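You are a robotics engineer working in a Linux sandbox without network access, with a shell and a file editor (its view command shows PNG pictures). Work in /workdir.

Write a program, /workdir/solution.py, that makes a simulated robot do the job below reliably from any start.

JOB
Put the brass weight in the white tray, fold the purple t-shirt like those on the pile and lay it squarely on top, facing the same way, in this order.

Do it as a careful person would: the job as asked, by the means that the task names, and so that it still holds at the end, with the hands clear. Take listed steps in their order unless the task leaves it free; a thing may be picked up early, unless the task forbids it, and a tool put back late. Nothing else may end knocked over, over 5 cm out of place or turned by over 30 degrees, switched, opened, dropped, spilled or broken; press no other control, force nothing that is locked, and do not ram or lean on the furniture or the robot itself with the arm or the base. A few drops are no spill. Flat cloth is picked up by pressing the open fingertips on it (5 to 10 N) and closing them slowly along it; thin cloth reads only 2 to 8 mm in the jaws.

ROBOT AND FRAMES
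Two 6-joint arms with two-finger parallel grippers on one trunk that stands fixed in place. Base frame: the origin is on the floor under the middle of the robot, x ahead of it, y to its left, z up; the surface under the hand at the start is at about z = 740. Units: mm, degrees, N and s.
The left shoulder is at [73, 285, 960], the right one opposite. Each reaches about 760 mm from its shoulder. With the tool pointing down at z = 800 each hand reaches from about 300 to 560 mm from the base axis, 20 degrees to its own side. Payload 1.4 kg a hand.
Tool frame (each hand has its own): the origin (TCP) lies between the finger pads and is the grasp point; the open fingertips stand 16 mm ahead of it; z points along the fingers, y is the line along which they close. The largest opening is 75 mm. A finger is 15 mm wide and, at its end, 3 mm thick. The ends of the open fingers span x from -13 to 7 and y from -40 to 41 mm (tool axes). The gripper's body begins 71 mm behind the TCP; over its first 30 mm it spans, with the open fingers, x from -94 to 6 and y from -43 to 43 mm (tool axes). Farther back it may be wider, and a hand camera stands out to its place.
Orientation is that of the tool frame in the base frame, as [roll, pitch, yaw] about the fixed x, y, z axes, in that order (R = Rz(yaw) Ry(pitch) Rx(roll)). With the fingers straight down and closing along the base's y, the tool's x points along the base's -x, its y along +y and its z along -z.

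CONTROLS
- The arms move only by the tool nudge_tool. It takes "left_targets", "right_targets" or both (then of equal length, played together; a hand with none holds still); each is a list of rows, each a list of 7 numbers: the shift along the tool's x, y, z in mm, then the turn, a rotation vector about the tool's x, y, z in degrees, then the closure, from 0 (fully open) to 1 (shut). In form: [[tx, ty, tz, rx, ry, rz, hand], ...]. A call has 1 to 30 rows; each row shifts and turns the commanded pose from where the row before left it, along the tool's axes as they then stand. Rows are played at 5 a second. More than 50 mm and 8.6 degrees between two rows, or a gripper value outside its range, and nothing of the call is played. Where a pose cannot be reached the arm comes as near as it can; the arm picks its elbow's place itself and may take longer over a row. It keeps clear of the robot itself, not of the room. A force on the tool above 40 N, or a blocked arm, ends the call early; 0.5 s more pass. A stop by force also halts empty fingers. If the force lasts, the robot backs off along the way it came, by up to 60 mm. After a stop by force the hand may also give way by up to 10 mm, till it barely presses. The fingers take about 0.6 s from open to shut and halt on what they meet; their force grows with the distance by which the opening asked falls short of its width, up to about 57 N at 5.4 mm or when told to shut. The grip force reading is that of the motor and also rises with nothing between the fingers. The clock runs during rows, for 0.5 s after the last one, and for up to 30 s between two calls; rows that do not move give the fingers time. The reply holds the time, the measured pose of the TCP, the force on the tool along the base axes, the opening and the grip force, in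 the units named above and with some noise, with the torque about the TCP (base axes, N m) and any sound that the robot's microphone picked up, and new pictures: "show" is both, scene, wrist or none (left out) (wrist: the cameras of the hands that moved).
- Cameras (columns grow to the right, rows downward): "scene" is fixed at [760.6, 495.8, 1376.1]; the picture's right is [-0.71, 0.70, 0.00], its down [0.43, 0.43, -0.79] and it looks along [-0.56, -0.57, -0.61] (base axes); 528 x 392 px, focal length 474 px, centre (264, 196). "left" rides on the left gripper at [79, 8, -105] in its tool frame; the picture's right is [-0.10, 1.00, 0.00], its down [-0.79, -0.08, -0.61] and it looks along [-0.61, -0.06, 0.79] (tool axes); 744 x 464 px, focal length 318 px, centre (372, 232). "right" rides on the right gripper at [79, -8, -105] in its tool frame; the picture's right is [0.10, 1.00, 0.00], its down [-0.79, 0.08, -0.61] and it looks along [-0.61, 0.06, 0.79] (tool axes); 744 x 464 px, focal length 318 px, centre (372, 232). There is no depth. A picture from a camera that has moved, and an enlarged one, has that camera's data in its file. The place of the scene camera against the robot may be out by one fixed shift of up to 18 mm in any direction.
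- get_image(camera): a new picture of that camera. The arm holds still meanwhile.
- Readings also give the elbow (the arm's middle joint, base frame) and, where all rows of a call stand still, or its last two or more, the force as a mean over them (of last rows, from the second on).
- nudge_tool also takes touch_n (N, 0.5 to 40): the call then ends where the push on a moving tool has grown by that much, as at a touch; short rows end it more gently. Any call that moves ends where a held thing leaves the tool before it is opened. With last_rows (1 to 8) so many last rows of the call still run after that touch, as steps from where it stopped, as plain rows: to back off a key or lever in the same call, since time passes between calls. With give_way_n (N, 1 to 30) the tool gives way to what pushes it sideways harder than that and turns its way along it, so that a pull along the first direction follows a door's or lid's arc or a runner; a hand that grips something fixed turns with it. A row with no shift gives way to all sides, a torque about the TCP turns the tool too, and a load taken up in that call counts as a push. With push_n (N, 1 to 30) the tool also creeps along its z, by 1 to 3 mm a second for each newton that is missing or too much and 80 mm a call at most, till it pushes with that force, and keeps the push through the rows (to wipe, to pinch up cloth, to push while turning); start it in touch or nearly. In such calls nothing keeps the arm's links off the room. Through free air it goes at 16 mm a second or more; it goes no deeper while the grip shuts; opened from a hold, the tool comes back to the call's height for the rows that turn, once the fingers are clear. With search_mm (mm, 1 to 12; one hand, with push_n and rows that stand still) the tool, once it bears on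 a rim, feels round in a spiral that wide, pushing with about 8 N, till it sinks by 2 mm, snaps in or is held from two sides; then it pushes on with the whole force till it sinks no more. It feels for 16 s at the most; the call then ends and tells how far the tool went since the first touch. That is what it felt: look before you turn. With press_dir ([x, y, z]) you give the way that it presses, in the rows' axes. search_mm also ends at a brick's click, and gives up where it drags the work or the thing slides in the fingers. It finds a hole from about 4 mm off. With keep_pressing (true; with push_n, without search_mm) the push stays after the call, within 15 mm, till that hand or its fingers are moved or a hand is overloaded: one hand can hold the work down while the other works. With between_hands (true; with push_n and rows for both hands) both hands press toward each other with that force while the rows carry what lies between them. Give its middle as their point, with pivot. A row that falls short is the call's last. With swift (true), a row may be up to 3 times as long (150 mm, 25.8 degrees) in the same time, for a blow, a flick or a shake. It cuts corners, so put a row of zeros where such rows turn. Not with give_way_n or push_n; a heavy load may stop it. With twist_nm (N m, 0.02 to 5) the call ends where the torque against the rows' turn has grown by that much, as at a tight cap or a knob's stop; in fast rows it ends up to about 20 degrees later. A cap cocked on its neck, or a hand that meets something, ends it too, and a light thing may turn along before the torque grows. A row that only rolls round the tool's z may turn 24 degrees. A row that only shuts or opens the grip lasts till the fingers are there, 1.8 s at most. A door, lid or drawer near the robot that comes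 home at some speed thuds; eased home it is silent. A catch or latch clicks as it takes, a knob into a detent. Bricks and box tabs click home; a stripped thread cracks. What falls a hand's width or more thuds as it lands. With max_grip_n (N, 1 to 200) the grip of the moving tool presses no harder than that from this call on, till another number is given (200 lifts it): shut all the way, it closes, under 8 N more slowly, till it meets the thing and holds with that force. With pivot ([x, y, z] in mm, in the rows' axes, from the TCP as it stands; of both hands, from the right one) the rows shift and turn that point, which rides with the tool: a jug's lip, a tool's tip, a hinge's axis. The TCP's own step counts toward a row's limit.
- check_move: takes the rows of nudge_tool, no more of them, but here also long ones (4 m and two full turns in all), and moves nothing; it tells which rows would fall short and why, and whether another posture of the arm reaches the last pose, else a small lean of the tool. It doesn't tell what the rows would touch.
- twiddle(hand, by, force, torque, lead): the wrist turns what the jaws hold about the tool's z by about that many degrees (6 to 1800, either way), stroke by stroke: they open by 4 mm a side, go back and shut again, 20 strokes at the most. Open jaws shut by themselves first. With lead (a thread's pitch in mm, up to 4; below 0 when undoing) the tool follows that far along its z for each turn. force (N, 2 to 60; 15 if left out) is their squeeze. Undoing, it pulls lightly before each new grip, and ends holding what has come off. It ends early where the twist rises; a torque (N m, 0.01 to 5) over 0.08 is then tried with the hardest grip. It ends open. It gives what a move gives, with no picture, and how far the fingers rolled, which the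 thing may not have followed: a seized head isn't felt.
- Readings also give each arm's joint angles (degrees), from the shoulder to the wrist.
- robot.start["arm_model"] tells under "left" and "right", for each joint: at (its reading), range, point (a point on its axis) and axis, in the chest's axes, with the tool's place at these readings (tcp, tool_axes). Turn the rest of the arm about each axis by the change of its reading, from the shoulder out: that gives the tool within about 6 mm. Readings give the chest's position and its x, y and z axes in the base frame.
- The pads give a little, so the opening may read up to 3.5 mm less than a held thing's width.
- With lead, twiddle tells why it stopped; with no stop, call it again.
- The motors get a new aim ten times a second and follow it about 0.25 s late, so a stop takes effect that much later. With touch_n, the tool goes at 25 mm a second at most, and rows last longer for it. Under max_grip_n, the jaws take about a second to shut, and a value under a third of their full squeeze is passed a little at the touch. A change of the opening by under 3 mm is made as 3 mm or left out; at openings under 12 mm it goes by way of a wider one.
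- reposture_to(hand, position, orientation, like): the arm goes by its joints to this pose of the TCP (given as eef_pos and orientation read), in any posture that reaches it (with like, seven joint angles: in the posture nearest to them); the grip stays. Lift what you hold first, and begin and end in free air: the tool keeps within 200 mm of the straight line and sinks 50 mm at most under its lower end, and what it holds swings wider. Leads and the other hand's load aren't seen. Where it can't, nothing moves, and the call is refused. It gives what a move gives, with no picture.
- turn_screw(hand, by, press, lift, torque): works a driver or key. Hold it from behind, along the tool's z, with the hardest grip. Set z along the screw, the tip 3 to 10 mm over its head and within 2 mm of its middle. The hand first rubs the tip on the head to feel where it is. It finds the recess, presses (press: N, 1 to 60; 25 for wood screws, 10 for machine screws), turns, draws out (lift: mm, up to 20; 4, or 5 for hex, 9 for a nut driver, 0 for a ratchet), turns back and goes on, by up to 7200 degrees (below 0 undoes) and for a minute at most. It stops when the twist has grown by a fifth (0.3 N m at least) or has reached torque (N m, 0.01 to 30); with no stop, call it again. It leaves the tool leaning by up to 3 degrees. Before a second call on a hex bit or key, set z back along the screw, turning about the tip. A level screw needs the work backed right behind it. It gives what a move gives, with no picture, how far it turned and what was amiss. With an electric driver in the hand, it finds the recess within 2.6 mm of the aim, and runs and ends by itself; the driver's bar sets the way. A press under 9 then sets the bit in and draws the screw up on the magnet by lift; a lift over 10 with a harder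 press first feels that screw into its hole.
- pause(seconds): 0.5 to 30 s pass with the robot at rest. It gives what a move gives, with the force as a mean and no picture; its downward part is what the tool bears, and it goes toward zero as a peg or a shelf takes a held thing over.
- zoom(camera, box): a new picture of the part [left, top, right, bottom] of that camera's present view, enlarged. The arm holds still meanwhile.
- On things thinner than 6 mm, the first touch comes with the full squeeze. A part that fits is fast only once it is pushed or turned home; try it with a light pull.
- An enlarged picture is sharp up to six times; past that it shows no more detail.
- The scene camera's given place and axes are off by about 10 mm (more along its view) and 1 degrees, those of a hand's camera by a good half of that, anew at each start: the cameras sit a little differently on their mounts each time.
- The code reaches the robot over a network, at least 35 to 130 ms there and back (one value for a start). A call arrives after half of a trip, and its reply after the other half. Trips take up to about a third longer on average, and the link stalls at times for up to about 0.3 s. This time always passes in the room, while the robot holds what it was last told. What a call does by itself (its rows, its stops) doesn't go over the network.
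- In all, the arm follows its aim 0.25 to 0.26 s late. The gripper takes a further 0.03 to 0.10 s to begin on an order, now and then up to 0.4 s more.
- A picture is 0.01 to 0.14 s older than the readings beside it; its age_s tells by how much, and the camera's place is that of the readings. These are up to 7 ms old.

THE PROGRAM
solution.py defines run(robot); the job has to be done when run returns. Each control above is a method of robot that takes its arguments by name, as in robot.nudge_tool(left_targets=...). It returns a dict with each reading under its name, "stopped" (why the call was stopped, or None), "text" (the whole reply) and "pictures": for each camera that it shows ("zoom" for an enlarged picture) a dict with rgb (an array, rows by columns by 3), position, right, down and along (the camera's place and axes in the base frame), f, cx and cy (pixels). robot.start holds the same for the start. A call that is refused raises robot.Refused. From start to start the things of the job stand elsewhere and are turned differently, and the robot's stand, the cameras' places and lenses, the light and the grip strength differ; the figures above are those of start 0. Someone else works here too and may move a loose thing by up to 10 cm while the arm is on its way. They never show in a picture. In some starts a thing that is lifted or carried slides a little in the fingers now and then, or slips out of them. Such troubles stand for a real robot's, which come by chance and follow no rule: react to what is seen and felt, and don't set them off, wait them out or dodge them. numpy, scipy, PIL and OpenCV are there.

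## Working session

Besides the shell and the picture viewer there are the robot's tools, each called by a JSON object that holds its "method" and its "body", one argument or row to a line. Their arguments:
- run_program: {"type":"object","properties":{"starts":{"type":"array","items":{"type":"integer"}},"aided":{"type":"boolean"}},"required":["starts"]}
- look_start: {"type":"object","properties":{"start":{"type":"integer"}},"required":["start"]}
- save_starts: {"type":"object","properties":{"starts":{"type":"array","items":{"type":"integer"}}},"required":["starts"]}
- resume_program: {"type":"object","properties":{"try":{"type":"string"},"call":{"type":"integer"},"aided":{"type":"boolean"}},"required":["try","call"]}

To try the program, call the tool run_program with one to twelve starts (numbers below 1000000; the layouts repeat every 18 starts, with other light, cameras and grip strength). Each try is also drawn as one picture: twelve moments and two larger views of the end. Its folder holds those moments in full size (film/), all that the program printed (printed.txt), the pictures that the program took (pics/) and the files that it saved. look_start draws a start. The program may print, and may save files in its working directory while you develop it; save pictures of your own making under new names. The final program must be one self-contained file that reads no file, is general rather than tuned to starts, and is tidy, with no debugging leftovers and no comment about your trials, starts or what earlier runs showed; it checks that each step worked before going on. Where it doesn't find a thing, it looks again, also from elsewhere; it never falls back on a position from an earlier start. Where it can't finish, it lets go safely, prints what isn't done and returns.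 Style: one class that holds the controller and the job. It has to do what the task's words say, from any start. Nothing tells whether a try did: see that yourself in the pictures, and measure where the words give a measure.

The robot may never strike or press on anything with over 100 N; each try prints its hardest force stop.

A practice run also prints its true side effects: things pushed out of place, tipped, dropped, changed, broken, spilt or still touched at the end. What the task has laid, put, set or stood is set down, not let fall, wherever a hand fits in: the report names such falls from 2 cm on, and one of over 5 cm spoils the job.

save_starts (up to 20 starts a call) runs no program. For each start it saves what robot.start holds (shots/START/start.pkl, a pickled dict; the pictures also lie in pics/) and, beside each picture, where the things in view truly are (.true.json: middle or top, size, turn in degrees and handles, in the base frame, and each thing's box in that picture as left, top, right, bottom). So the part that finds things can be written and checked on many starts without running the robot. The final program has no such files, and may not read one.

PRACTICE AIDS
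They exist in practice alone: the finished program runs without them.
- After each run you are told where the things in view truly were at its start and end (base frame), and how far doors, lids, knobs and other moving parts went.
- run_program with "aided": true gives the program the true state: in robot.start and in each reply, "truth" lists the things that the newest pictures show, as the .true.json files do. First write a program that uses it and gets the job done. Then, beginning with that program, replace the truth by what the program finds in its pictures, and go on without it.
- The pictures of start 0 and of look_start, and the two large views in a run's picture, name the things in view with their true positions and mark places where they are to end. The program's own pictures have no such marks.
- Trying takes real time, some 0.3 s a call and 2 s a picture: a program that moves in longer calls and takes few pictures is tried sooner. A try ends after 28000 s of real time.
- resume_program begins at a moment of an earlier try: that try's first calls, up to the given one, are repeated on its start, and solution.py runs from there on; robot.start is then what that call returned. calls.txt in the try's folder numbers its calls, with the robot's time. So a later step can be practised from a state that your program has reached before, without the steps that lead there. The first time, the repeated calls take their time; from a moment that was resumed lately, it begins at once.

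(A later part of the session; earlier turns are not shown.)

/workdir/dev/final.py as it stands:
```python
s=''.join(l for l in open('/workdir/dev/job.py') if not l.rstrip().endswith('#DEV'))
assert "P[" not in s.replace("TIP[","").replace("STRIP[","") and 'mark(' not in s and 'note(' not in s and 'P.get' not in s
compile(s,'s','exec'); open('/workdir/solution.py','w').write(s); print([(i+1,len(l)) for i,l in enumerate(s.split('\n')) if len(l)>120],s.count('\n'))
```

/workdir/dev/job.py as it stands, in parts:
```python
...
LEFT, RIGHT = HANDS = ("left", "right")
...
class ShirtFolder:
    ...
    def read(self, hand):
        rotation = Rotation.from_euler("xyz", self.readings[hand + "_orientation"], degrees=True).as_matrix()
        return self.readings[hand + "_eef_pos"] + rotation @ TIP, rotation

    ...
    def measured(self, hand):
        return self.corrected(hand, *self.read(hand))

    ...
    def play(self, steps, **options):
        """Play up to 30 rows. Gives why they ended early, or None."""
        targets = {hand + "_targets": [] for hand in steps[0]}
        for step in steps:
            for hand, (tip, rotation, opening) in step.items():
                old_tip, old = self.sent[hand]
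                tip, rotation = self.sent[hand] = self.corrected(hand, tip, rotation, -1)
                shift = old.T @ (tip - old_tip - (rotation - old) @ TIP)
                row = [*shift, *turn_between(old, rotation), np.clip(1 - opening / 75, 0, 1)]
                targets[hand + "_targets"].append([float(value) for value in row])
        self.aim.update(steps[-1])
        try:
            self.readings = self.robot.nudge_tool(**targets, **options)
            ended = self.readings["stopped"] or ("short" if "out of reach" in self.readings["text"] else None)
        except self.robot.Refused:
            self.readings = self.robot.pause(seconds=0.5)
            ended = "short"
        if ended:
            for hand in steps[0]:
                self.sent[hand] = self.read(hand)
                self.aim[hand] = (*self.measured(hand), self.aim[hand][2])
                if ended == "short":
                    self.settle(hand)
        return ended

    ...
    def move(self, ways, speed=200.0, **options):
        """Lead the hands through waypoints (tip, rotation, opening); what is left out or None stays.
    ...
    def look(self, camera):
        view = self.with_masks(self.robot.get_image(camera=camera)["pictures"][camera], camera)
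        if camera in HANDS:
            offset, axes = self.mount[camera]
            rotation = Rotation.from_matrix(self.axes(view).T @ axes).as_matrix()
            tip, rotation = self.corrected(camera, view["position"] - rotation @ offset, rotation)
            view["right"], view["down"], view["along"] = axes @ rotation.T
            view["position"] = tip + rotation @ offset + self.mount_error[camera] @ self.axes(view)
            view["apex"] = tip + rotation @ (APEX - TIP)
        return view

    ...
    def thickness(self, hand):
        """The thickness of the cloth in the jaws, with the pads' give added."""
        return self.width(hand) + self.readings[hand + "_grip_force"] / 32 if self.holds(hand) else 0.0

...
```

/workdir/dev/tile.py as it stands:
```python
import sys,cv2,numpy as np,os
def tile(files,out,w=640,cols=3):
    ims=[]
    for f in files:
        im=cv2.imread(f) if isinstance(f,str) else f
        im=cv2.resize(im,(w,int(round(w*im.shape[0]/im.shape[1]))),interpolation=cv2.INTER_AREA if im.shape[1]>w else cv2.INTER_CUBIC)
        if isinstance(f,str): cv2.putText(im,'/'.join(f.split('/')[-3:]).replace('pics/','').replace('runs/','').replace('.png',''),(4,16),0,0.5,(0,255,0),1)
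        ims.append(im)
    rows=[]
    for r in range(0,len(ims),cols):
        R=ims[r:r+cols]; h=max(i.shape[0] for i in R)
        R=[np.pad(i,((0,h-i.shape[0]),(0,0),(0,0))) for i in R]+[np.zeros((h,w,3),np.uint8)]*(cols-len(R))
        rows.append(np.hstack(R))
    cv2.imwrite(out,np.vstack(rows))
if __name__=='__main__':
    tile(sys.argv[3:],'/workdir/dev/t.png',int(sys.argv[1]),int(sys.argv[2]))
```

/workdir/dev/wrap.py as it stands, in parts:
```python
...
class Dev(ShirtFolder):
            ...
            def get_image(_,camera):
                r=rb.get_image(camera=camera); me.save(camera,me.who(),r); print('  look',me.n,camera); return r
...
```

{"method": "resume_program", "body": {
  "try": "037_start3083",
  "call": 86,
  "aided": true
}}

```text
start 3083: the program crashed; ended at 111 s after 1 calls; force stops 0; side effects: demo tee is still touched; picture: runs/040_start3083/film.png
truly, at the start (base frame, mm): brass weight middle [386.0, -4.0, 757.0], turned 71.0 degrees; white tray top [494.0, 400.0, 752.0], turned 86.0 degrees; purple t-shirt middle [579.0, -205.0, 742.0], its own corners (two of the hem, then the upper outer ends) [[348.0, -38.0, 742.0], [348.0, -371.0, 742.0], [694.0, -457.0, 743.0], [694.0, 48.0, 743.0]], the middle of its top edge [782.0, -205.0, 742.0], 100% lying open; folded purple t-shirt middle [476.0, 228.0, 779.0], turned -93.0 degrees; folded purple t-shirt middle [486.0, 228.0, 758.0], turned -96.0 degrees; shirt pile board middle [477.0, 283.0, 744.0], turned -94.0 degrees; white tray middle [494.0, 400.0, 759.0], turned -94.0 degrees
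truly, at the end (base frame, mm): brass weight middle [500.0, 402.0, 769.0], turned 128.0 degrees; white tray top [494.0, 400.0, 752.0], turned 86.0 degrees; purple t-shirt middle [501.0, -152.0, 935.0], its own corners (two of the hem, then the upper outer ends) [[456.0, -117.0, 854.0], [483.0, -131.0, 884.0], [489.0, -170.0, 857.0], [514.0, -188.0, 877.0]], the middle of its top edge [547.0, -160.0, 798.0], 13% lying open; folded purple t-shirt middle [476.0, 228.0, 779.0], turned -93.0 degrees; folded purple t-shirt middle [486.0, 228.0, 758.0], turned -96.0 degrees; shirt pile board middle [477.0, 283.0, 744.0], turned -94.0 degrees
{'left_gripper_width': 3.6, 'left_grip_force': 53.7, 'right_gripper_width': 5.8, 'right_grip_force': 6.5}
{'corners': [[430.0, -91.0, 853.0], [509.0, -259.0, 859.0], [558.0, -254.0, 845.0], [533.0, -73.0, 827.0]], 'neck': [554.0, -159.0, 800.0]}
Traceback (most recent call last):
  File "solution.py", line 8, in run
    print({k:v for k,v in o.items() if k in('corners','neck')}); b=np.array(o['box'])+[-15,-15,15,15]
                                                                            ~^^^^^^^
KeyError: 'box'
```

```bash
cd /workdir; python dev/final.py; python dev/tile.py 600 2 runs/039_start3083/pics/*zoom.png runs/040_start3083/pics/*zoom.png
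```

```text
[] 1111[ WARN:0@0.014] global loadsave.cpp:275 findDecoder imread_('runs/039_start3083/pics/*zoom.png'): can't open/read file: check file path/integrity
Traceback (most recent call last):
  File "/workdir/dev/tile.py", line 16, in <module>
    tile(sys.argv[3:],'/workdir/dev/t.png',int(sys.argv[1]),int(sys.argv[2]))
    ~~~~^^^^^^^^^^^^^^^^^^^^^^^^^^^^^^^^^^^^^^^^^^^^^^^^^^^^^^^^^^^^^^^^^^^^^
  File "/workdir/dev/tile.py", line 6, in tile
    im=cv2.resize(im,(w,int(round(w*im.shape[0]/im.shape[1]))),interpolation=cv2.INTER_AREA if im.shape[1]>w else cv2.INTER_CUBIC)
                                    ^^^^^^^^
AttributeError: 'NoneType' object has no attribute 'shape'
```

View /workdir/dev/t.png

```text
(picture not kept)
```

```bash
cd /workdir; cat > dev/st.py <<'E'
import glob,re,ast,numpy as np
for f in sorted(glob.glob('/workdir/runs/02[4-7]_start*/*.txt')):
    for l in open(f):
        if l.startswith('LOOK strip'):
            try: d=ast.literal_eval(l[11:])
            except Exception: continue
            if not d: continue
            o=np.array(d['own_corners']); n=np.array(d['neck']); k=int(f.split('start')[1].split('/')[0])
            print(f"{k%18}:{n[0]-o[0,0]},{n[0]-o[1,0]}",end='  ')
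E
python dev/st.py; echo; for k in 3066 3068 3070 3071 3072 3074 3076 3078 3079 3080 3082 3083; do python - <<E
import glob,re
fs=sorted(glob.glob('/workdir/runs/037_start$k/pics/*.png'))
n=[(int(f.split('/')[-1][:3]),f) for f in fs]
# the strip picture is the right one after the longest gap
g=max(range(1,len(n)),key=lambda i:n[i][0]-n[i-1][0]); print(n[g][1])
E
done > /tmp/l.txt; python dev/tile.py 480 3 $(cat /tmp/l.txt)
```

```text
0:424,420  11:430,420  14:426,408  16:424,411  17:417,411  2:422,416  3:423,411  4:427,411  5:431,421  1:425,413  10:419,423  11:422,422  12:427,409  13:425,409  15:424,422  3:423,419  4:411,401  5:428,430  6:425,420  7:424,405  8:424,422  14:426,425  16:422,421  5:429,423  6:424,417  7:424,411  9:429,416  0:426,411  2:426,421  3:416,411  4:397,398  5:426,421  6:426,418  7:421,416  9:427,420  11:409,410  14:425,408  15:425,419  16:428,418  
```

View /workdir/dev/t.png

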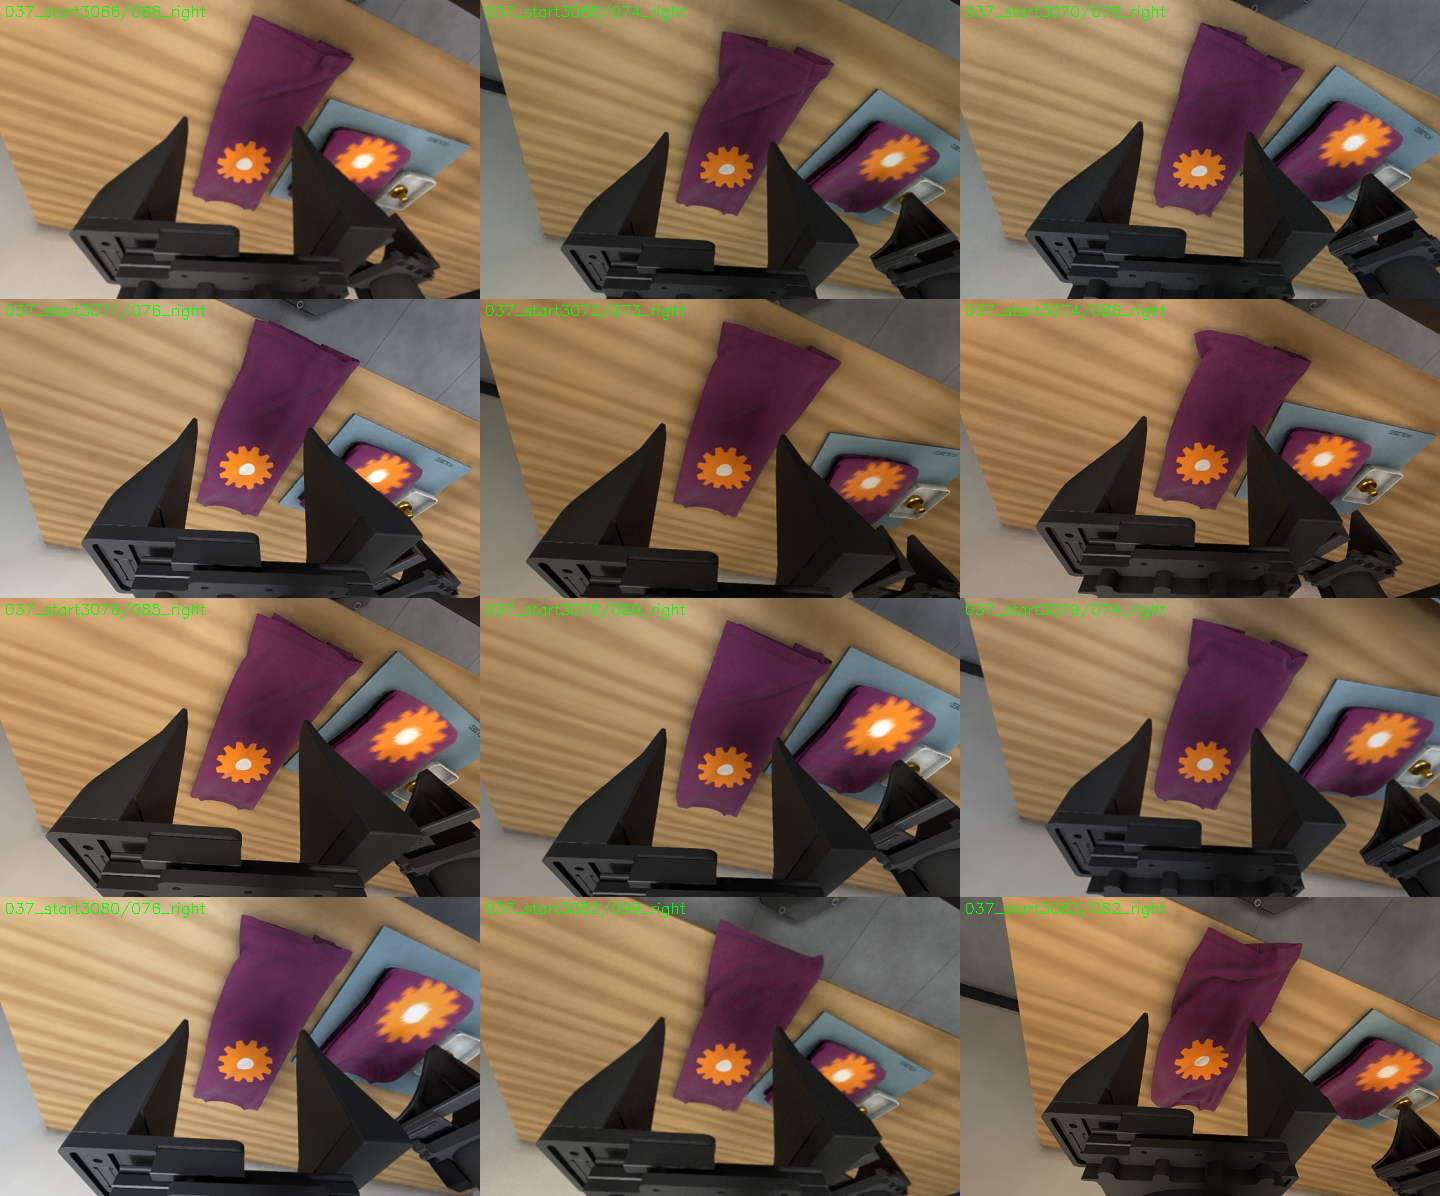

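```bash
cd /workdir; p=runs/037_start3083/pics; q=runs/037_start3070/pics; ls $q | grep png | tr '\n' ' '; ls runs/037_start3083/film; python dev/tile.py 480 3 $p/052_left.png $p/056_right.png $p/059_right.png $p/063_right.png $p/066_right.png $p/069_right.png $(ls $q/*.png | awk -F/ '{n=substr($NF,1,3)+0; if(n<78) print}' | tail -3)
```

```text
000_left.png 000_right.png 000_scene.png 002_left.png 003_right.png 005_left.png 006_right.png 007_left.png 008_scene.png 010_left.png 011_right.png 014_left.png 015_right.png 017_left.png 018_right.png 020_left.png 021_right.png 024_left.png 025_scene.png 026_left.png 028_left.png 030_left.png 035_left.png 041_left.png 043_left.png 044_right.png 047_left.png 050_left.png 052_left.png 056_right.png 058_right.png 061_right.png 063_right.png 076_right.png 078_left.png 081_left.png 082_right.png 084_left.png 085_right.png 088_scene.png 093_zoom.png 098_left.png 00_0s.png
01_10s.png
02_18s.png
03_36s.png
04_47s.png
05_57s.png
06_71s.png
07_82s.png
08_94s.png
09_115s.png
10_131s.png
11_138s.png
```

View /workdir/dev/t.png

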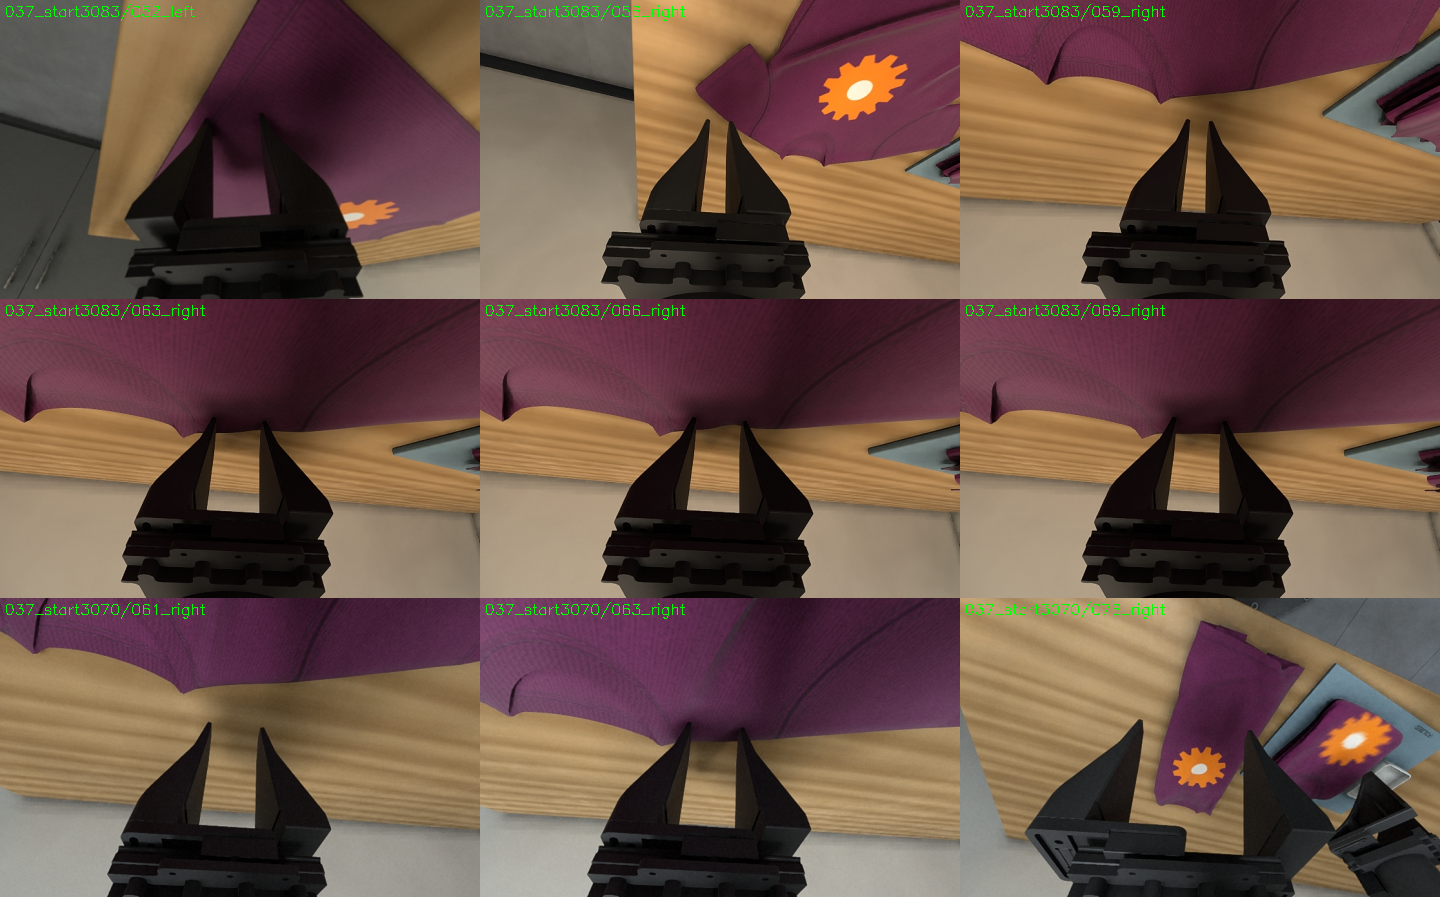

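```bash
cd /workdir; sed -n 38,68p runs/037_start3083/calls.txt | sed 's/nudge_tool/N/;s/get_image/I/' | tr '\n' ';'; cat > solution.py <<'E'
import numpy as np
def run(robot):
    r=robot.start
    print({k:v for k,v in r.items() if k.endswith(('width','grip_force','eef_pos'))})
    r=robot.get_image(camera='scene')
    robot.get_image(camera='left'); robot.get_image(camera='right')
E
```

```text
38 35.6 s N;39 35.7 s I;40 36.1 s I;41 39.2 s N;42 39.2 s I;43 41.2 s N;44 41.3 s I;45 44.0 s N;46 44.1 s I;47 46.7 s N;48 49.0 s N;49 49.1 s I;50 52.1 s N;51 52.2 s I;52 53.8 s N;53 53.9 s I;54 57.0 s N;55 57.1 s I;56 60.5 s N;57 60.5 s I;58 63.8 s N;59 63.9 s I;60 66.9 s N;61 68.1 s N;62 70.7 s N;63 73.4 s N;64 76.2 s N;65 77.2 s N;66 78.3 s N;67 81.9 s N;68 82.9 s N;
```

{"method": "resume_program", "body": {
  "try": "037_start3083",
  "call": 62
}}

```text
start 3083: the program ran to its end; ended at 71 s after 3 calls; force stops 0; side effects: demo tee is still touched; picture: runs/041_start3083/film.png
truly, at the start (base frame, mm): brass weight middle [386.0, -4.0, 757.0], turned 71.0 degrees; white tray top [494.0, 400.0, 752.0], turned 86.0 degrees; purple t-shirt middle [579.0, -205.0, 742.0], its own corners (two of the hem, then the upper outer ends) [[348.0, -38.0, 742.0], [348.0, -371.0, 742.0], [694.0, -457.0, 743.0], [694.0, 48.0, 743.0]], the middle of its top edge [782.0, -205.0, 742.0], 100% lying open; folded purple t-shirt middle [476.0, 228.0, 779.0], turned -93.0 degrees; folded purple t-shirt middle [486.0, 228.0, 758.0], turned -96.0 degrees; shirt pile board middle [477.0, 283.0, 744.0], turned -94.0 degrees; white tray middle [494.0, 400.0, 759.0], turned -94.0 degrees
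truly, at the end (base frame, mm): brass weight middle [500.0, 402.0, 769.0], turned 128.0 degrees; white tray top [494.0, 400.0, 752.0], turned 86.0 degrees; purple t-shirt middle [541.0, -51.0, 958.0], its own corners (two of the hem, then the upper outer ends) [[308.0, -48.0, 988.0], [365.0, -46.0, 853.0], [640.0, -63.0, 770.0], [644.0, -7.0, 952.0]], the middle of its top edge [727.0, -50.0, 1021.0], 21% lying open; folded purple t-shirt middle [476.0, 228.0, 779.0], turned -93.0 degrees
{'left_eef_pos': [315.8, -51.3, 1062.1], 'left_gripper_width': 2.2, 'left_grip_force': 53.7, 'right_eef_pos': [678.0, -49.2, 1127.6], 'right_gripper_width': 2.9, 'right_grip_force': 53.9}
```

```bash
cd /workdir; python dev/final.py; python dev/tile.py 640 2 $(ls runs/041_start3083/pics/*.png | tail -3) runs/037_start3083/film/06_71s.png
```

```text
[] 1111
```

View /workdir/dev/t.png

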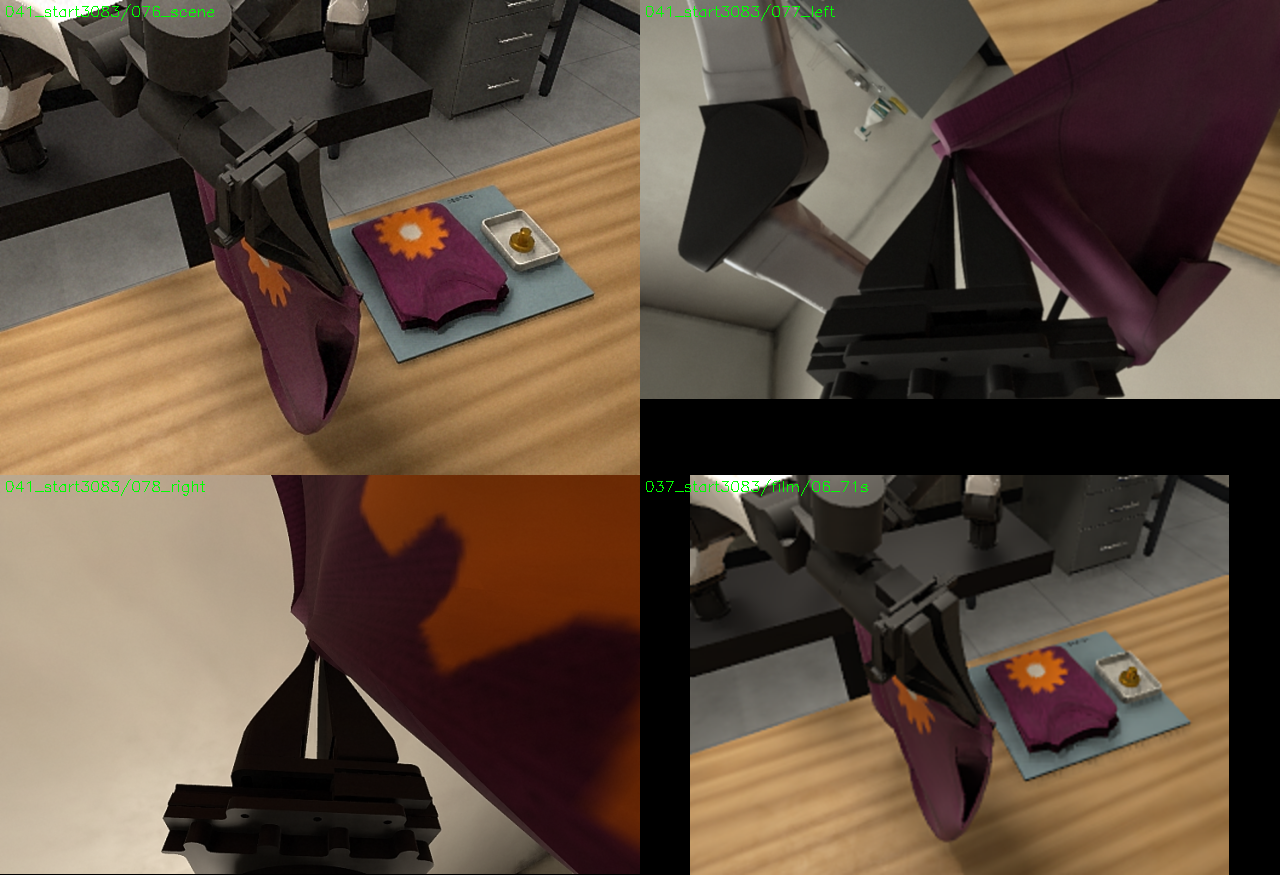

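```bash
cd /workdir; cat > solution.py <<'E'
import numpy as np
def run(robot):
    for i in range(4):
        robot.pause(seconds=0.5)
        r=robot.get_image(camera='scene')
        for o in r.get('truth',[]):
            if o['name'].startswith('purple'): print(np.array(o['own_corners']+[o['neck']]).astype(int).tolist())
    print({k:v for k,v in r.items() if k.endswith(('force','orientation','elbow'))})
E
```

```text
(no output)
```

{"method": "resume_program", "body": {
  "try": "037_start3083",
  "call": 62,
  "aided": true
}}

```text
start 3083: the program ran to its end; ended at 76 s after 8 calls; force stops 0; side effects: demo tee is still touched; picture: runs/042_start3083/film.png
truly, at the start (base frame, mm): brass weight middle [386.0, -4.0, 757.0], turned 71.0 degrees; white tray top [494.0, 400.0, 752.0], turned 86.0 degrees; purple t-shirt middle [579.0, -205.0, 742.0], its own corners (two of the hem, then the upper outer ends) [[348.0, -38.0, 742.0], [348.0, -371.0, 742.0], [694.0, -457.0, 743.0], [694.0, 48.0, 743.0]], the middle of its top edge [782.0, -205.0, 742.0], 100% lying open; folded purple t-shirt middle [476.0, 228.0, 779.0], turned -93.0 degrees; folded purple t-shirt middle [486.0, 228.0, 758.0], turned -96.0 degrees; shirt pile board middle [477.0, 283.0, 744.0], turned -94.0 degrees; white tray middle [494.0, 400.0, 759.0], turned -94.0 degrees
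truly, at the end (base frame, mm): brass weight middle [500.0, 402.0, 769.0], turned 128.0 degrees; white tray top [494.0, 400.0, 752.0], turned 86.0 degrees; purple t-shirt middle [541.0, -52.0, 958.0], its own corners (two of the hem, then the upper outer ends) [[308.0, -48.0, 989.0], [364.0, -47.0, 853.0], [640.0, -69.0, 770.0], [644.0, -7.0, 952.0]], the middle of its top edge [727.0, -51.0, 1021.0], 21% lying open; folded purple t-shirt middle [476.0, 228.0, 779.0], turned -93.0 degrees
[[308, -48, 989], [365, -48, 853], [640, -69, 770], [644, -7, 952], [727, -51, 1021]]
[[308, -48, 989], [365, -47, 853], [640, -69, 770], [644, -7, 952], [727, -51, 1021]]
[[308, -48, 989], [365, -47, 853], [640, -69, 770], [644, -7, 952], [727, -51, 1021]]
[[308, -48, 989], [364, -47, 853], [640, -69, 770], [644, -7, 952], [727, -51, 1021]]
{}
```

```bash
cd /workdir; python dev/final.py; grep -l "LOOK hang" runs/*/*.txt | tail -12; grep -h "LOOK hang" $(grep -l "LOOK hang" runs/*/*.txt | tail -8) | sed "s/.*own_corners//" | cut -c1-150
```

```text
[] 1111
runs/009_start13/log.txt
runs/009_start17/log.txt
runs/009_start3/log.txt
runs/009_start49/log.txt
runs/009_start5/log.txt
': [[457, -35, 783], [564, -287, 806], [629, -321, 864], [490, 17, 859]], 'lies_open': 0.22, 'neck': [605, -136, 779]}
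': [[262, -90, 742], [264, -423, 742], [591, -508, 742], [595, -4, 741]], 'lies_open': 1.0, 'neck': [682, -257, 742]}
': [[504, -81, 788], [572, -339, 854], [619, -335, 834], [524, -6, 891]], 'lies_open': 0.17, 'neck': [566, -139, 797]}
': [[479, -8, 794], [621, -292, 796], [619, -312, 858], [502, 4, 847]], 'lies_open': 0.15, 'neck': [588, -144, 788]}
': [[524, 8, 820], [641, -270, 790], [662, -295, 818], [551, -31, 831]], 'lies_open': 0.15, 'neck': [625, -97, 795]}
```

```bash
cd /workdir; for d in runs/03[123]_start*; do k=${d##*start}; if [ $((k%18)) = 5 ]; then echo $d; sed -n 44,70p $d/calls.txt | sed 's/nudge_tool/N/;s/get_image/I/' | tr '\n' ';'; echo; fi; done
```

```text
runs/031_start3029
44 41.3 s I;45 44.0 s N;46 44.1 s I;47 46.2 s N;48 48.5 s N;49 48.6 s I;50 51.5 s N;51 51.6 s I;52 53.4 s N;53 53.5 s I;54 56.8 s N;55 57.0 s I;56 64.4 s N;57 65.6 s N;58 68.3 s N;59 71.0 s N;60 73.8 s N;61 74.8 s N;62 75.9 s N;63 79.4 s N;64 80.4 s N;65 80.5 s I;66 81.7 s N;67 81.8 s I;68 85.6 s N;69 85.7 s I;70 85.8 s I;
runs/032_start3047
44 37.7 s I;45 40.3 s N;46 40.4 s I;47 47.6 s N;48 49.8 s N;49 49.9 s I;50 52.8 s N;51 52.8 s I;52 54.3 s N;53 54.4 s I;54 57.5 s N;55 57.5 s I;56 60.7 s N;57 60.8 s I;58 64.0 s N;59 64.1 s I;60 67.3 s N;61 67.3 s I;62 70.4 s N;63 71.6 s N;64 74.2 s N;65 76.8 s N;66 79.8 s N;67 80.7 s N;68 81.7 s N;69 85.1 s N;70 86.1 s N;
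runs/033_start3065
44 37.8 s I;45 40.5 s N;46 40.5 s I;47 43.3 s N;48 45.7 s N;49 45.8 s I;50 48.6 s N;51 48.9 s I;52 50.3 s N;53 50.3 s I;54 53.3 s N;55 53.4 s I;56 56.4 s N;57 57.7 s N;58 60.3 s N;59 63.0 s N;60 66.1 s N;61 67.1 s N;62 68.0 s N;63 71.4 s N;64 72.4 s N;65 72.5 s I;66 73.4 s N;67 73.5 s I;68 76.9 s N;69 77.0 s I;70 77.1 s I;
```

```bash
cd /workdir; cat > solution.py <<'E'
import numpy as np
def run(robot):
    r=robot.start
    print({k:v for k,v in r.items() if k.endswith(('width','contact_force','eef_pos'))})
    robot.get_image(camera='left')
E
```

```text
(no output)
```

{"method": "resume_program", "body": {
  "try": "033_start3065",
  "call": 58
}}

```text
start 3065: the program ran to its end; ended at 60 s after 1 calls; force stops 0; side effects: demo tee is still touched; picture: runs/043_start3065/film.png
truly, at the start (base frame, mm): brass weight middle [386.0, -4.0, 757.0], turned 71.0 degrees; white tray top [494.0, 399.0, 752.0], turned 86.0 degrees; purple t-shirt middle [579.0, -205.0, 742.0], its own corners (two of the hem, then the upper outer ends) [[348.0, -38.0, 742.0], [348.0, -371.0, 742.0], [694.0, -457.0, 743.0], [694.0, 47.0, 743.0]], the middle of its top edge [782.0, -205.0, 742.0], 100% lying open; folded purple t-shirt middle [476.0, 228.0, 779.0], turned -93.0 degrees; folded purple t-shirt middle [486.0, 227.0, 758.0], turned -96.0 degrees; shirt pile board middle [477.0, 282.0, 744.0], turned -94.0 degrees; white tray middle [494.0, 399.0, 759.0], turned -94.0 degrees
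truly, at the end (base frame, mm): brass weight middle [503.0, 403.0, 769.0], turned 127.0 degrees; white tray top [494.0, 399.0, 752.0], turned 86.0 degrees; purple t-shirt middle [518.0, -53.0, 978.0], its own corners (two of the hem, then the upper outer ends) [[286.0, -56.0, 1001.0], [290.0, -81.0, 858.0], [635.0, -58.0, 768.0], [632.0, -13.0, 941.0]], the middle of its top edge [715.0, -35.0, 1022.0], 16% lying open; folded purple t-shirt middle [476.0, 228.0, 779.0], turned -93.0 degrees
{'left_eef_pos': [312.7, -49.5, 1064.5], 'left_contact_force': [3.4, 0.2, -1.8], 'left_gripper_width': 2.9, 'right_eef_pos': [669.2, -48.3, 1124.3], 'right_contact_force': [-7.0, -1.2, -1.5], 'right_gripper_width': 2.9}
```

{"method": "resume_program", "body": {
  "try": "031_start3029",
  "call": 58
}}

```text
start 3029: the program ran to its end; ended at 68 s after 1 calls; force stops 0; side effects: demo tee is still touched; picture: runs/044_start3029/film.png
truly, at the start (base frame, mm): brass weight middle [386.0, -4.0, 757.0], turned 71.0 degrees; white tray top [494.0, 399.0, 752.0], turned 86.0 degrees; purple t-shirt middle [579.0, -205.0, 742.0], its own corners (two of the hem, then the upper outer ends) [[348.0, -38.0, 742.0], [348.0, -371.0, 742.0], [694.0, -457.0, 743.0], [694.0, 47.0, 743.0]], the middle of its top edge [782.0, -205.0, 742.0], 100% lying open; folded purple t-shirt middle [476.0, 228.0, 779.0], turned -93.0 degrees; folded purple t-shirt middle [486.0, 227.0, 758.0], turned -96.0 degrees; shirt pile board middle [477.0, 282.0, 744.0], turned -94.0 degrees
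truly, at the end (base frame, mm): brass weight middle [503.0, 402.0, 769.0], turned 123.0 degrees; white tray top [494.0, 399.0, 752.0], turned 86.0 degrees; purple t-shirt middle [523.0, -50.0, 976.0], its own corners (two of the hem, then the upper outer ends) [[292.0, -53.0, 996.0], [297.0, -73.0, 852.0], [644.0, -69.0, 769.0], [637.0, -11.0, 941.0]], the middle of its top edge [720.0, -40.0, 1021.0], 15% lying open; folded purple t-shirt middle [476.0, 228.0, 779.0], turned -93.0 degrees
{'left_eef_pos': [313.0, -47.7, 1064.0], 'left_contact_force': [3.1, -0.4, -2.4], 'left_gripper_width': 2.9, 'right_eef_pos': [673.9, -45.3, 1129.4], 'right_contact_force': [-8.0, -1.9, -2.2], 'right_gripper_width': 4.1}
```

```bash
cd /workdir; python dev/final.py
```

```text
[] 1111
```

```bash
cd /workdir; cat > dev/th.py <<'E'
import glob,re,numpy as np
pat=re.compile(r'\| ([lr]) .*? w=([\d.]+) g=(\d+)')
for f in sorted(glob.glob('/workdir/runs/02[0-7]_start*/log.txt')):
    L=open(f).read().split('\n'); seq={'l':[],'r':[]}
    for l in L:
        if l.startswith(('bring_strip','measure_strip')): break
        if l.startswith(('pinch ','take_fold','fold_sides')):
            for h,w,g in pat.findall(l):
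                if float(w)<12: seq[h].append(f"{l[0]}{float(w)+int(g)/32:.1f}"+('*' if int(g)<30 else ''))
    if seq['l']: print(f.split('/')[3].replace('_start',':'),' '.join(seq['l'][:-2]),'|',' '.join(seq['r'][:-2]))
E
python dev/th.py | tail -62; cat > solution.py <<'E'
def run(robot):
    r=robot.start
    for i in range(4):
        print({k:v for k,v in r.items() if k.endswith(('left_gripper_width','left_grip_force'))})
        r=robot.pause(seconds=0.5)
E
```

```text
024:0 p4.5 t4.5 f4.5 f4.5 | p4.1* f4.1* f3.9*
024:1 p4.4 t4.4 f4.3 f4.1 | p4.4 f4.4 f4.4
024:11 p4.4 t4.0 f4.0 f4.0 | p4.4 f4.4 f4.4
024:12 p4.2 t4.2 f4.2 f4.0 f4.0 | p4.4 f4.4 f4.4 f4.4
024:13 p4.5 t4.5 f4.5 f4.5 f4.5 | p4.5 f4.5 f4.5 f4.5
024:14 p4.5 t4.5 f4.5 f4.5 | p4.5 f4.5 f4.5
024:16 p3.8 t3.8 f3.8 f3.8 | p4.4* f4.4* f4.3*
024:17 p4.5 t4.5 f4.5 f4.5 | p4.5 f4.5 f4.5
024:2 p4.5 t4.3 f4.3 f4.3 | p4.5 f4.5 f4.5
024:3 p4.0 t4.0 f4.0 f3.7 | p4.7 f4.7 f4.7
024:4 p4.0 t4.0 f4.0 f4.0 | p4.4 f4.4 f4.2
024:5 p4.5 t4.2 f4.2 f4.1 | p4.5 f4.5 f4.5
025:1 p4.0* t4.0* f4.0* f4.0* | p4.5* f4.5* f4.2*
025:10 p4.3 t4.3 f4.3 f4.3 | p4.6 f4.6 f4.3
025:11 p4.0 t4.0 f4.0 f4.0 | p4.4 f4.4 f4.4
025:12 p4.6 t4.6 f4.6 f4.6 | p4.4 f4.4 f4.2
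025:13 p3.9* t3.9* f3.9* f3.9* | p4.1 f4.1 f4.1
025:15 p3.7 p3.9 t3.9 f3.9 f3.8 | p4.3 f4.2 f4.0
025:3 p4.0 t4.0 f4.0 f4.0 | p4.5* f4.2* f4.2*
025:4 p3.6* p3.9* t3.9* f3.9* f3.7* | p4.4 f4.4 f4.4
025:5 p4.3 t4.2 f4.2 f4.2 | p4.5 f4.5 f4.5
025:6 p4.4 t4.5 f4.3 f4.1 | p4.5 f4.5 f4.5
025:7 p4.1* t4.1* f4.1* f4.1* | p4.5 f4.3 f4.3
025:8 p4.4* t4.2* f4.2* f4.2* | p4.5 f4.5 f4.5
026:14 p4.2 t4.2 f4.2 f4.0 | p4.2 f4.2 f4.2
026:16 p4.0 t4.0 f4.0 f4.0 | p4.0* f4.0* f4.0*
026:5 p4.6 t4.6 f4.6 f4.5 | p4.2 f4.2 f4.1
026:6 p4.1 t4.0 f4.0 f3.9 | p4.6 f4.6 f4.5
026:7 p4.0* t4.0* f3.9* f4.0* | p4.1 f4.1 f3.9
026:9 p4.6 t4.6 f4.6 f4.6 | p4.6 f4.6 f4.6
027:18 p4.4 t4.4 f4.4 f4.2 | p4.5* f4.3* f4.3*
027:20 p3.8* t3.8* f3.8* f3.8* | p3.9* f3.9* f3.9*
027:21 p4.0 t4.0 f4.0 f3.6 | p4.4 f4.4 f4.4
027:22 p4.2 t4.2 f4.2 f3.8 | p4.9 f4.9 f4.5
027:23 p4.1 t4.0 f4.1 f3.7 | p4.3 f4.3 f4.3
027:24 p4.3 t4.3 f4.3 f4.1 | p4.4 f4.4 f4.4
027:25 p4.6 t4.3 f4.3 f4.3 | p4.3 f4.3 f4.3
027:27 p4.4 t4.4 f4.5 f4.3 | p4.5 f4.5 f4.5
027:29 p4.5 t4.5 f4.5 f4.5 | p4.5 f4.5 f4.5
027:32 p4.2 t4.2 f4.5 f4.2 | p4.5 f4.5 f4.5
027:33 p4.0 t4.0 f4.0 f4.0 | p4.3 f4.3 f4.2
027:34 p4.4 t4.3 f4.3 f4.3 | p4.9 f4.9 f4.9
```

{"method": "resume_program", "body": {
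  "try": "037_start3083",
  "call": 47
}}

```text
start 3083: the program ran to its end; ended at 51 s after 4 calls; force stops 0; side effects: demo tee is still touched; picture: runs/045_start3083/film.png
truly, at the start (base frame, mm): brass weight middle [386.0, -4.0, 757.0], turned 71.0 degrees; white tray top [494.0, 400.0, 752.0], turned 86.0 degrees; purple t-shirt middle [579.0, -205.0, 742.0], its own corners (two of the hem, then the upper outer ends) [[348.0, -38.0, 742.0], [348.0, -371.0, 742.0], [694.0, -457.0, 743.0], [694.0, 48.0, 743.0]], the middle of its top edge [782.0, -205.0, 742.0], 100% lying open; folded purple t-shirt middle [476.0, 228.0, 779.0], turned -93.0 degrees; folded purple t-shirt middle [486.0, 228.0, 758.0], turned -96.0 degrees; shirt pile board middle [477.0, 283.0, 744.0], turned -94.0 degrees; white tray middle [494.0, 400.0, 759.0], turned -94.0 degrees
truly, at the end (base frame, mm): brass weight middle [500.0, 402.0, 769.0], turned 128.0 degrees; white tray top [494.0, 400.0, 752.0], turned 86.0 degrees; purple t-shirt middle [574.0, -205.0, 742.0], its own corners (two of the hem, then the upper outer ends) [[336.0, -57.0, 743.0], [343.0, -362.0, 743.0], [693.0, -454.0, 742.0], [676.0, 48.0, 741.0]], the middle of its top edge [776.0, -200.0, 742.0], 100% lying open; folded purple t-shirt middle [476.0, 228.0, 779.0], turned -93.0 degrees; folded purple t-shirt middle [486.0, 228.0, 758.0], turned -96.0 degrees; shirt pile board middle [477.0, 283.0, 744.0], turned -94.0 degrees
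{'left_gripper_width': 2.2, 'left_grip_force': 53.7}
{'left_gripper_width': 2.2, 'left_grip_force': 53.9}
{'left_gripper_width': 2.2, 'left_grip_force': 53.7}
{'left_gripper_width': 2.2, 'left_grip_force': 54.6}
```

```bash
cd /workdir; python dev/final.py
```

```text
[] 1111
```

```bash
cd /workdir; python - <<'E'
import sys,glob,cv2; sys.path.insert(0,'dev')
from tile import tile
fs=[sorted(glob.glob(f'runs/{r}/pics/*left.png'))[-1] for r in ('041_start3083','043_start3065','044_start3029')]
ims=[cv2.imread(f)[0:400,250:744] for f in fs]
for r in ('037_start3083','033_start3065','031_start3029'):
    fs=sorted(glob.glob(f'runs/{r}/pics/*.png')); 
    l=[f for f in fs if 'left' in f and 45<int(f.split('/')[-1][:3])<62][-1]; ims.append(cv2.imread(l)[60:300,220:520])
tile(ims,'dev/t.png',480,3)
E
```

```text
(no output)
```

View /workdir/dev/t.png

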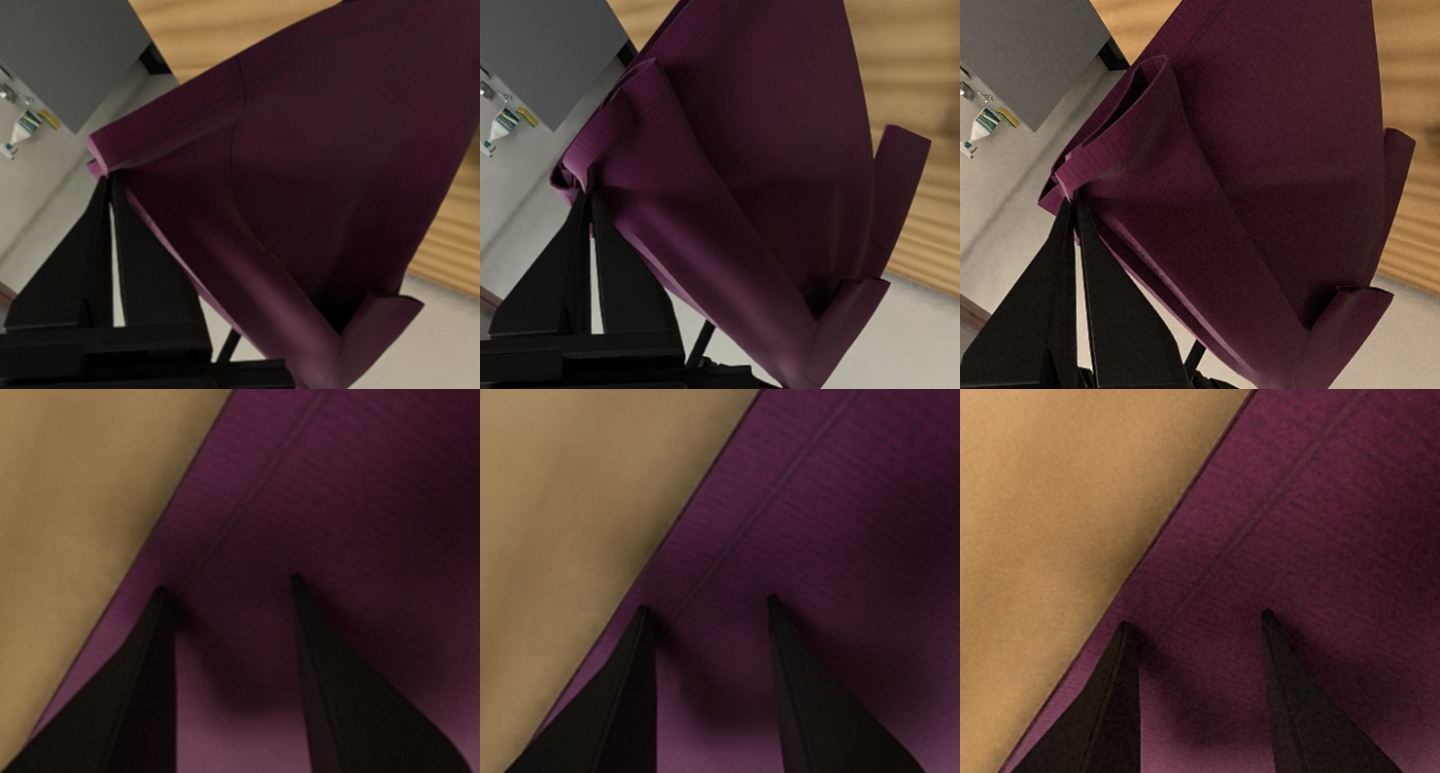

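```bash
cd /workdir; sed -i "s#runs/02\[0-7\]_start#runs/0[12]*_start#" dev/th.py; python dev/th.py | grep -E "p[0-3]\.[0-9]" | cut -c1-110; grep -n "pinch " runs/025_start15/log.txt | head -5 | cut -c1-170; grep -h "^press" runs/027_start*/log.txt | grep "| l" | grep -v "| r" | sed 's/.*d=/d=/' | head -14
```

```text
016:1 p3.9* t3.9* f3.9* f3.9* | p4.7 f4.7 f4.7
016:12 p3.9* t3.9* f3.9* f3.7* | p4.5 f4.5 f4.5
016:4 p3.4* t3.4* f3.4* f3.2* | p4.1* f4.1* f4.0*
017:1 p2.8* p4.4 t4.4 f4.4 f4.4 | p4.4 f4.4 f4.4
017:12 p3.9 t3.8 f3.8 f3.8 | p4.2 f4.2 f4.2
017:3 p2.5* p2.6* p3.4 t3.4 f3.4 f3.4 | p4.3 f4.3 f4.3
017:5 p4.5 t4.5 f4.5 f4.2 | p3.3 f3.3 f3.3
017:8 p4.3* t4.4 f4.4 f4.4 | p3.8 f3.8 f3.8
018:1002 p3.5 t3.5 f3.5 f3.5 | p4.4* f4.4* f4.4*
018:12 p3.5* t3.5* f3.5* f3.5* | p5.0* f5.0* f4.9*
018:8 p4.5 t4.5 f4.5 f4.4 | p3.6 f3.6 f3.6
019:0 p4.3 t4.3 f4.2 f4.1 | p3.5 f3.5 f3.5
019:12 p3.8* t3.7* f3.7* f3.7* | p4.3* f4.6 f4.4
019:14 p3.4 t3.6 f3.6 f3.4 | p3.6* f3.6* f3.6*
019:15 p3.9 t3.9 f3.9 f3.9 | p4.5 f4.5 f4.5
019:16 p4.1 t4.1 f4.1 f3.8 | p3.9* f3.8* f3.9*
024:16 p3.8 t3.8 f3.8 f3.8 | p4.4* f4.4* f4.3*
025:13 p3.9* t3.9* f3.9* f3.9* | p4.1 f4.1 f4.1
025:15 p3.7 p3.9 t3.9 f3.9 f3.8 | p4.3 f4.2 f4.0
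025:4 p3.6* p3.9* t3.9* f3.9* f3.7* | p4.4 f4.4 f4.4
027:20 p3.8* t3.8* f3.8* f3.8* | p3.9* f3.9* f3.9*
45:pinch        t=38 n=4 gap=107 | l [ 324 -282  798] d=[ 2 -2 13] tilt=38 F=[ 3 -5  0] w=34.3 g=0
51:pinch        t=44 n=6 gap=124 | l [ 323 -289  752] d=[  5 -10  21] tilt=40 F=[-2  4  3] w=2.1 g=50
52:pinch        t=45 n=2 gap=123 | l [ 322 -286  753] d=[ 5 -7  0] tilt=39 F=[0 1 1] w=40.0 g=0
56:pinch        t=51 n=7 gap=124 | l [ 323 -289  752] d=[  6 -10  22] tilt=40 F=[-1  2  3] w=2.3 g=50
61:pinch        t=57 n=3 gap=103 | r [ 605 -231  794] d=[1 7 9] tilt=19 F=[-7  0  1] w=33.8 g=0
d=[  7 -10  26] tilt=37 F=[0 2 5] w=33.5 g=0
d=[ 6 -4 24] tilt=29 F=[0 2 6] w=69.9 g=1
d=[ 4 -8 22] tilt=25 F=[-1  3  4] w=34.2 g=0
d=[  4 -10  26] tilt=39 F=[-1  4  4] w=20.1 g=0
d=[  5 -11  28] tilt=44 F=[-2  3  5] w=33.8 g=0
d=[ 3 -4 22] tilt=27 F=[-2  2  4] w=69.9 g=0
d=[ 2 -7 22] tilt=28 F=[-3  2  5] w=69.9 g=0
d=[ 7 -8 24] tilt=33 F=[-1  2  4] w=20.4 g=0
d=[ 7 -7 25] tilt=38 F=[-1  3  4] w=34.3 g=0
d=[ 1 -5 24] tilt=14 F=[-1  0  6] w=34.3 g=0
d=[ 5 -8 26] tilt=31 F=[0 1 4] w=70.0 g=0
d=[  5 -12  28] tilt=37 F=[0 0 4] w=34.3 g=0
d=[ 7 -6 24] tilt=30 F=[-2  1  4] w=69.5 g=0
d=[-1 -4 24] tilt=9 F=[0 1 6] w=33.4 g=0
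```

```bash
cd /workdir; cat > solution.py <<'E'
import sys; sys.path.insert(0,'/workdir/dev')
from job import *
def run(robot):
    s=ShirtFolder.__new__(ShirtFolder); s.robot=robot; s.readings=robot.pause(seconds=0.5)
    s.joint_error={h:np.zeros(6) for h in HANDS}
    s.sent={h:s.read(h) for h in HANDS}; s.aim={h:(*s.measured(h),0) for h in HANDS}
    t,R,_=s.aim[LEFT]; t=t+[0,0,22]
    for d in ([0,0,35],[8,0,65],[8,0,100]):
        s.move({LEFT:[(t+d,)]},100); robot.get_image(camera='left'); print(s.thickness(LEFT))
E
```

```text
(no output)
```

{"method": "resume_program", "body": {
  "try": "037_start3083",
  "call": 47
}}

```text
start 3083: the program ran to its end; ended at 52 s after 7 calls; force stops 0; side effects: demo tee is still touched; picture: runs/046_start3083/film.png
truly, at the start (base frame, mm): brass weight middle [386.0, -4.0, 757.0], turned 71.0 degrees; white tray top [494.0, 400.0, 752.0], turned 86.0 degrees; purple t-shirt middle [579.0, -205.0, 742.0], its own corners (two of the hem, then the upper outer ends) [[348.0, -38.0, 742.0], [348.0, -371.0, 742.0], [694.0, -457.0, 743.0], [694.0, 48.0, 743.0]], the middle of its top edge [782.0, -205.0, 742.0], 100% lying open; folded purple t-shirt middle [476.0, 228.0, 779.0], turned -93.0 degrees; folded purple t-shirt middle [486.0, 228.0, 758.0], turned -96.0 degrees; shirt pile board middle [477.0, 283.0, 744.0], turned -94.0 degrees; white tray middle [494.0, 400.0, 759.0], turned -94.0 degrees
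truly, at the end (base frame, mm): brass weight middle [500.0, 402.0, 769.0], turned 128.0 degrees; white tray top [494.0, 400.0, 752.0], turned 86.0 degrees; purple t-shirt middle [570.0, -201.0, 750.0], its own corners (two of the hem, then the upper outer ends) [[338.0, -89.0, 774.0], [347.0, -325.0, 750.0], [687.0, -451.0, 743.0], [669.0, 50.0, 742.0]], the middle of its top edge [767.0, -197.0, 742.0], 96% lying open; folded purple t-shirt middle [476.0, 228.0, 779.0], turned -93.0 degrees; folded purple t-shirt middle [486.0, 228.0, 758.0], turned -96.0 degrees; shirt pile board middle [477.0, 283.0, 744.0], turned -94.0 degrees
3.890625
3.8937500000000003
3.903125
```

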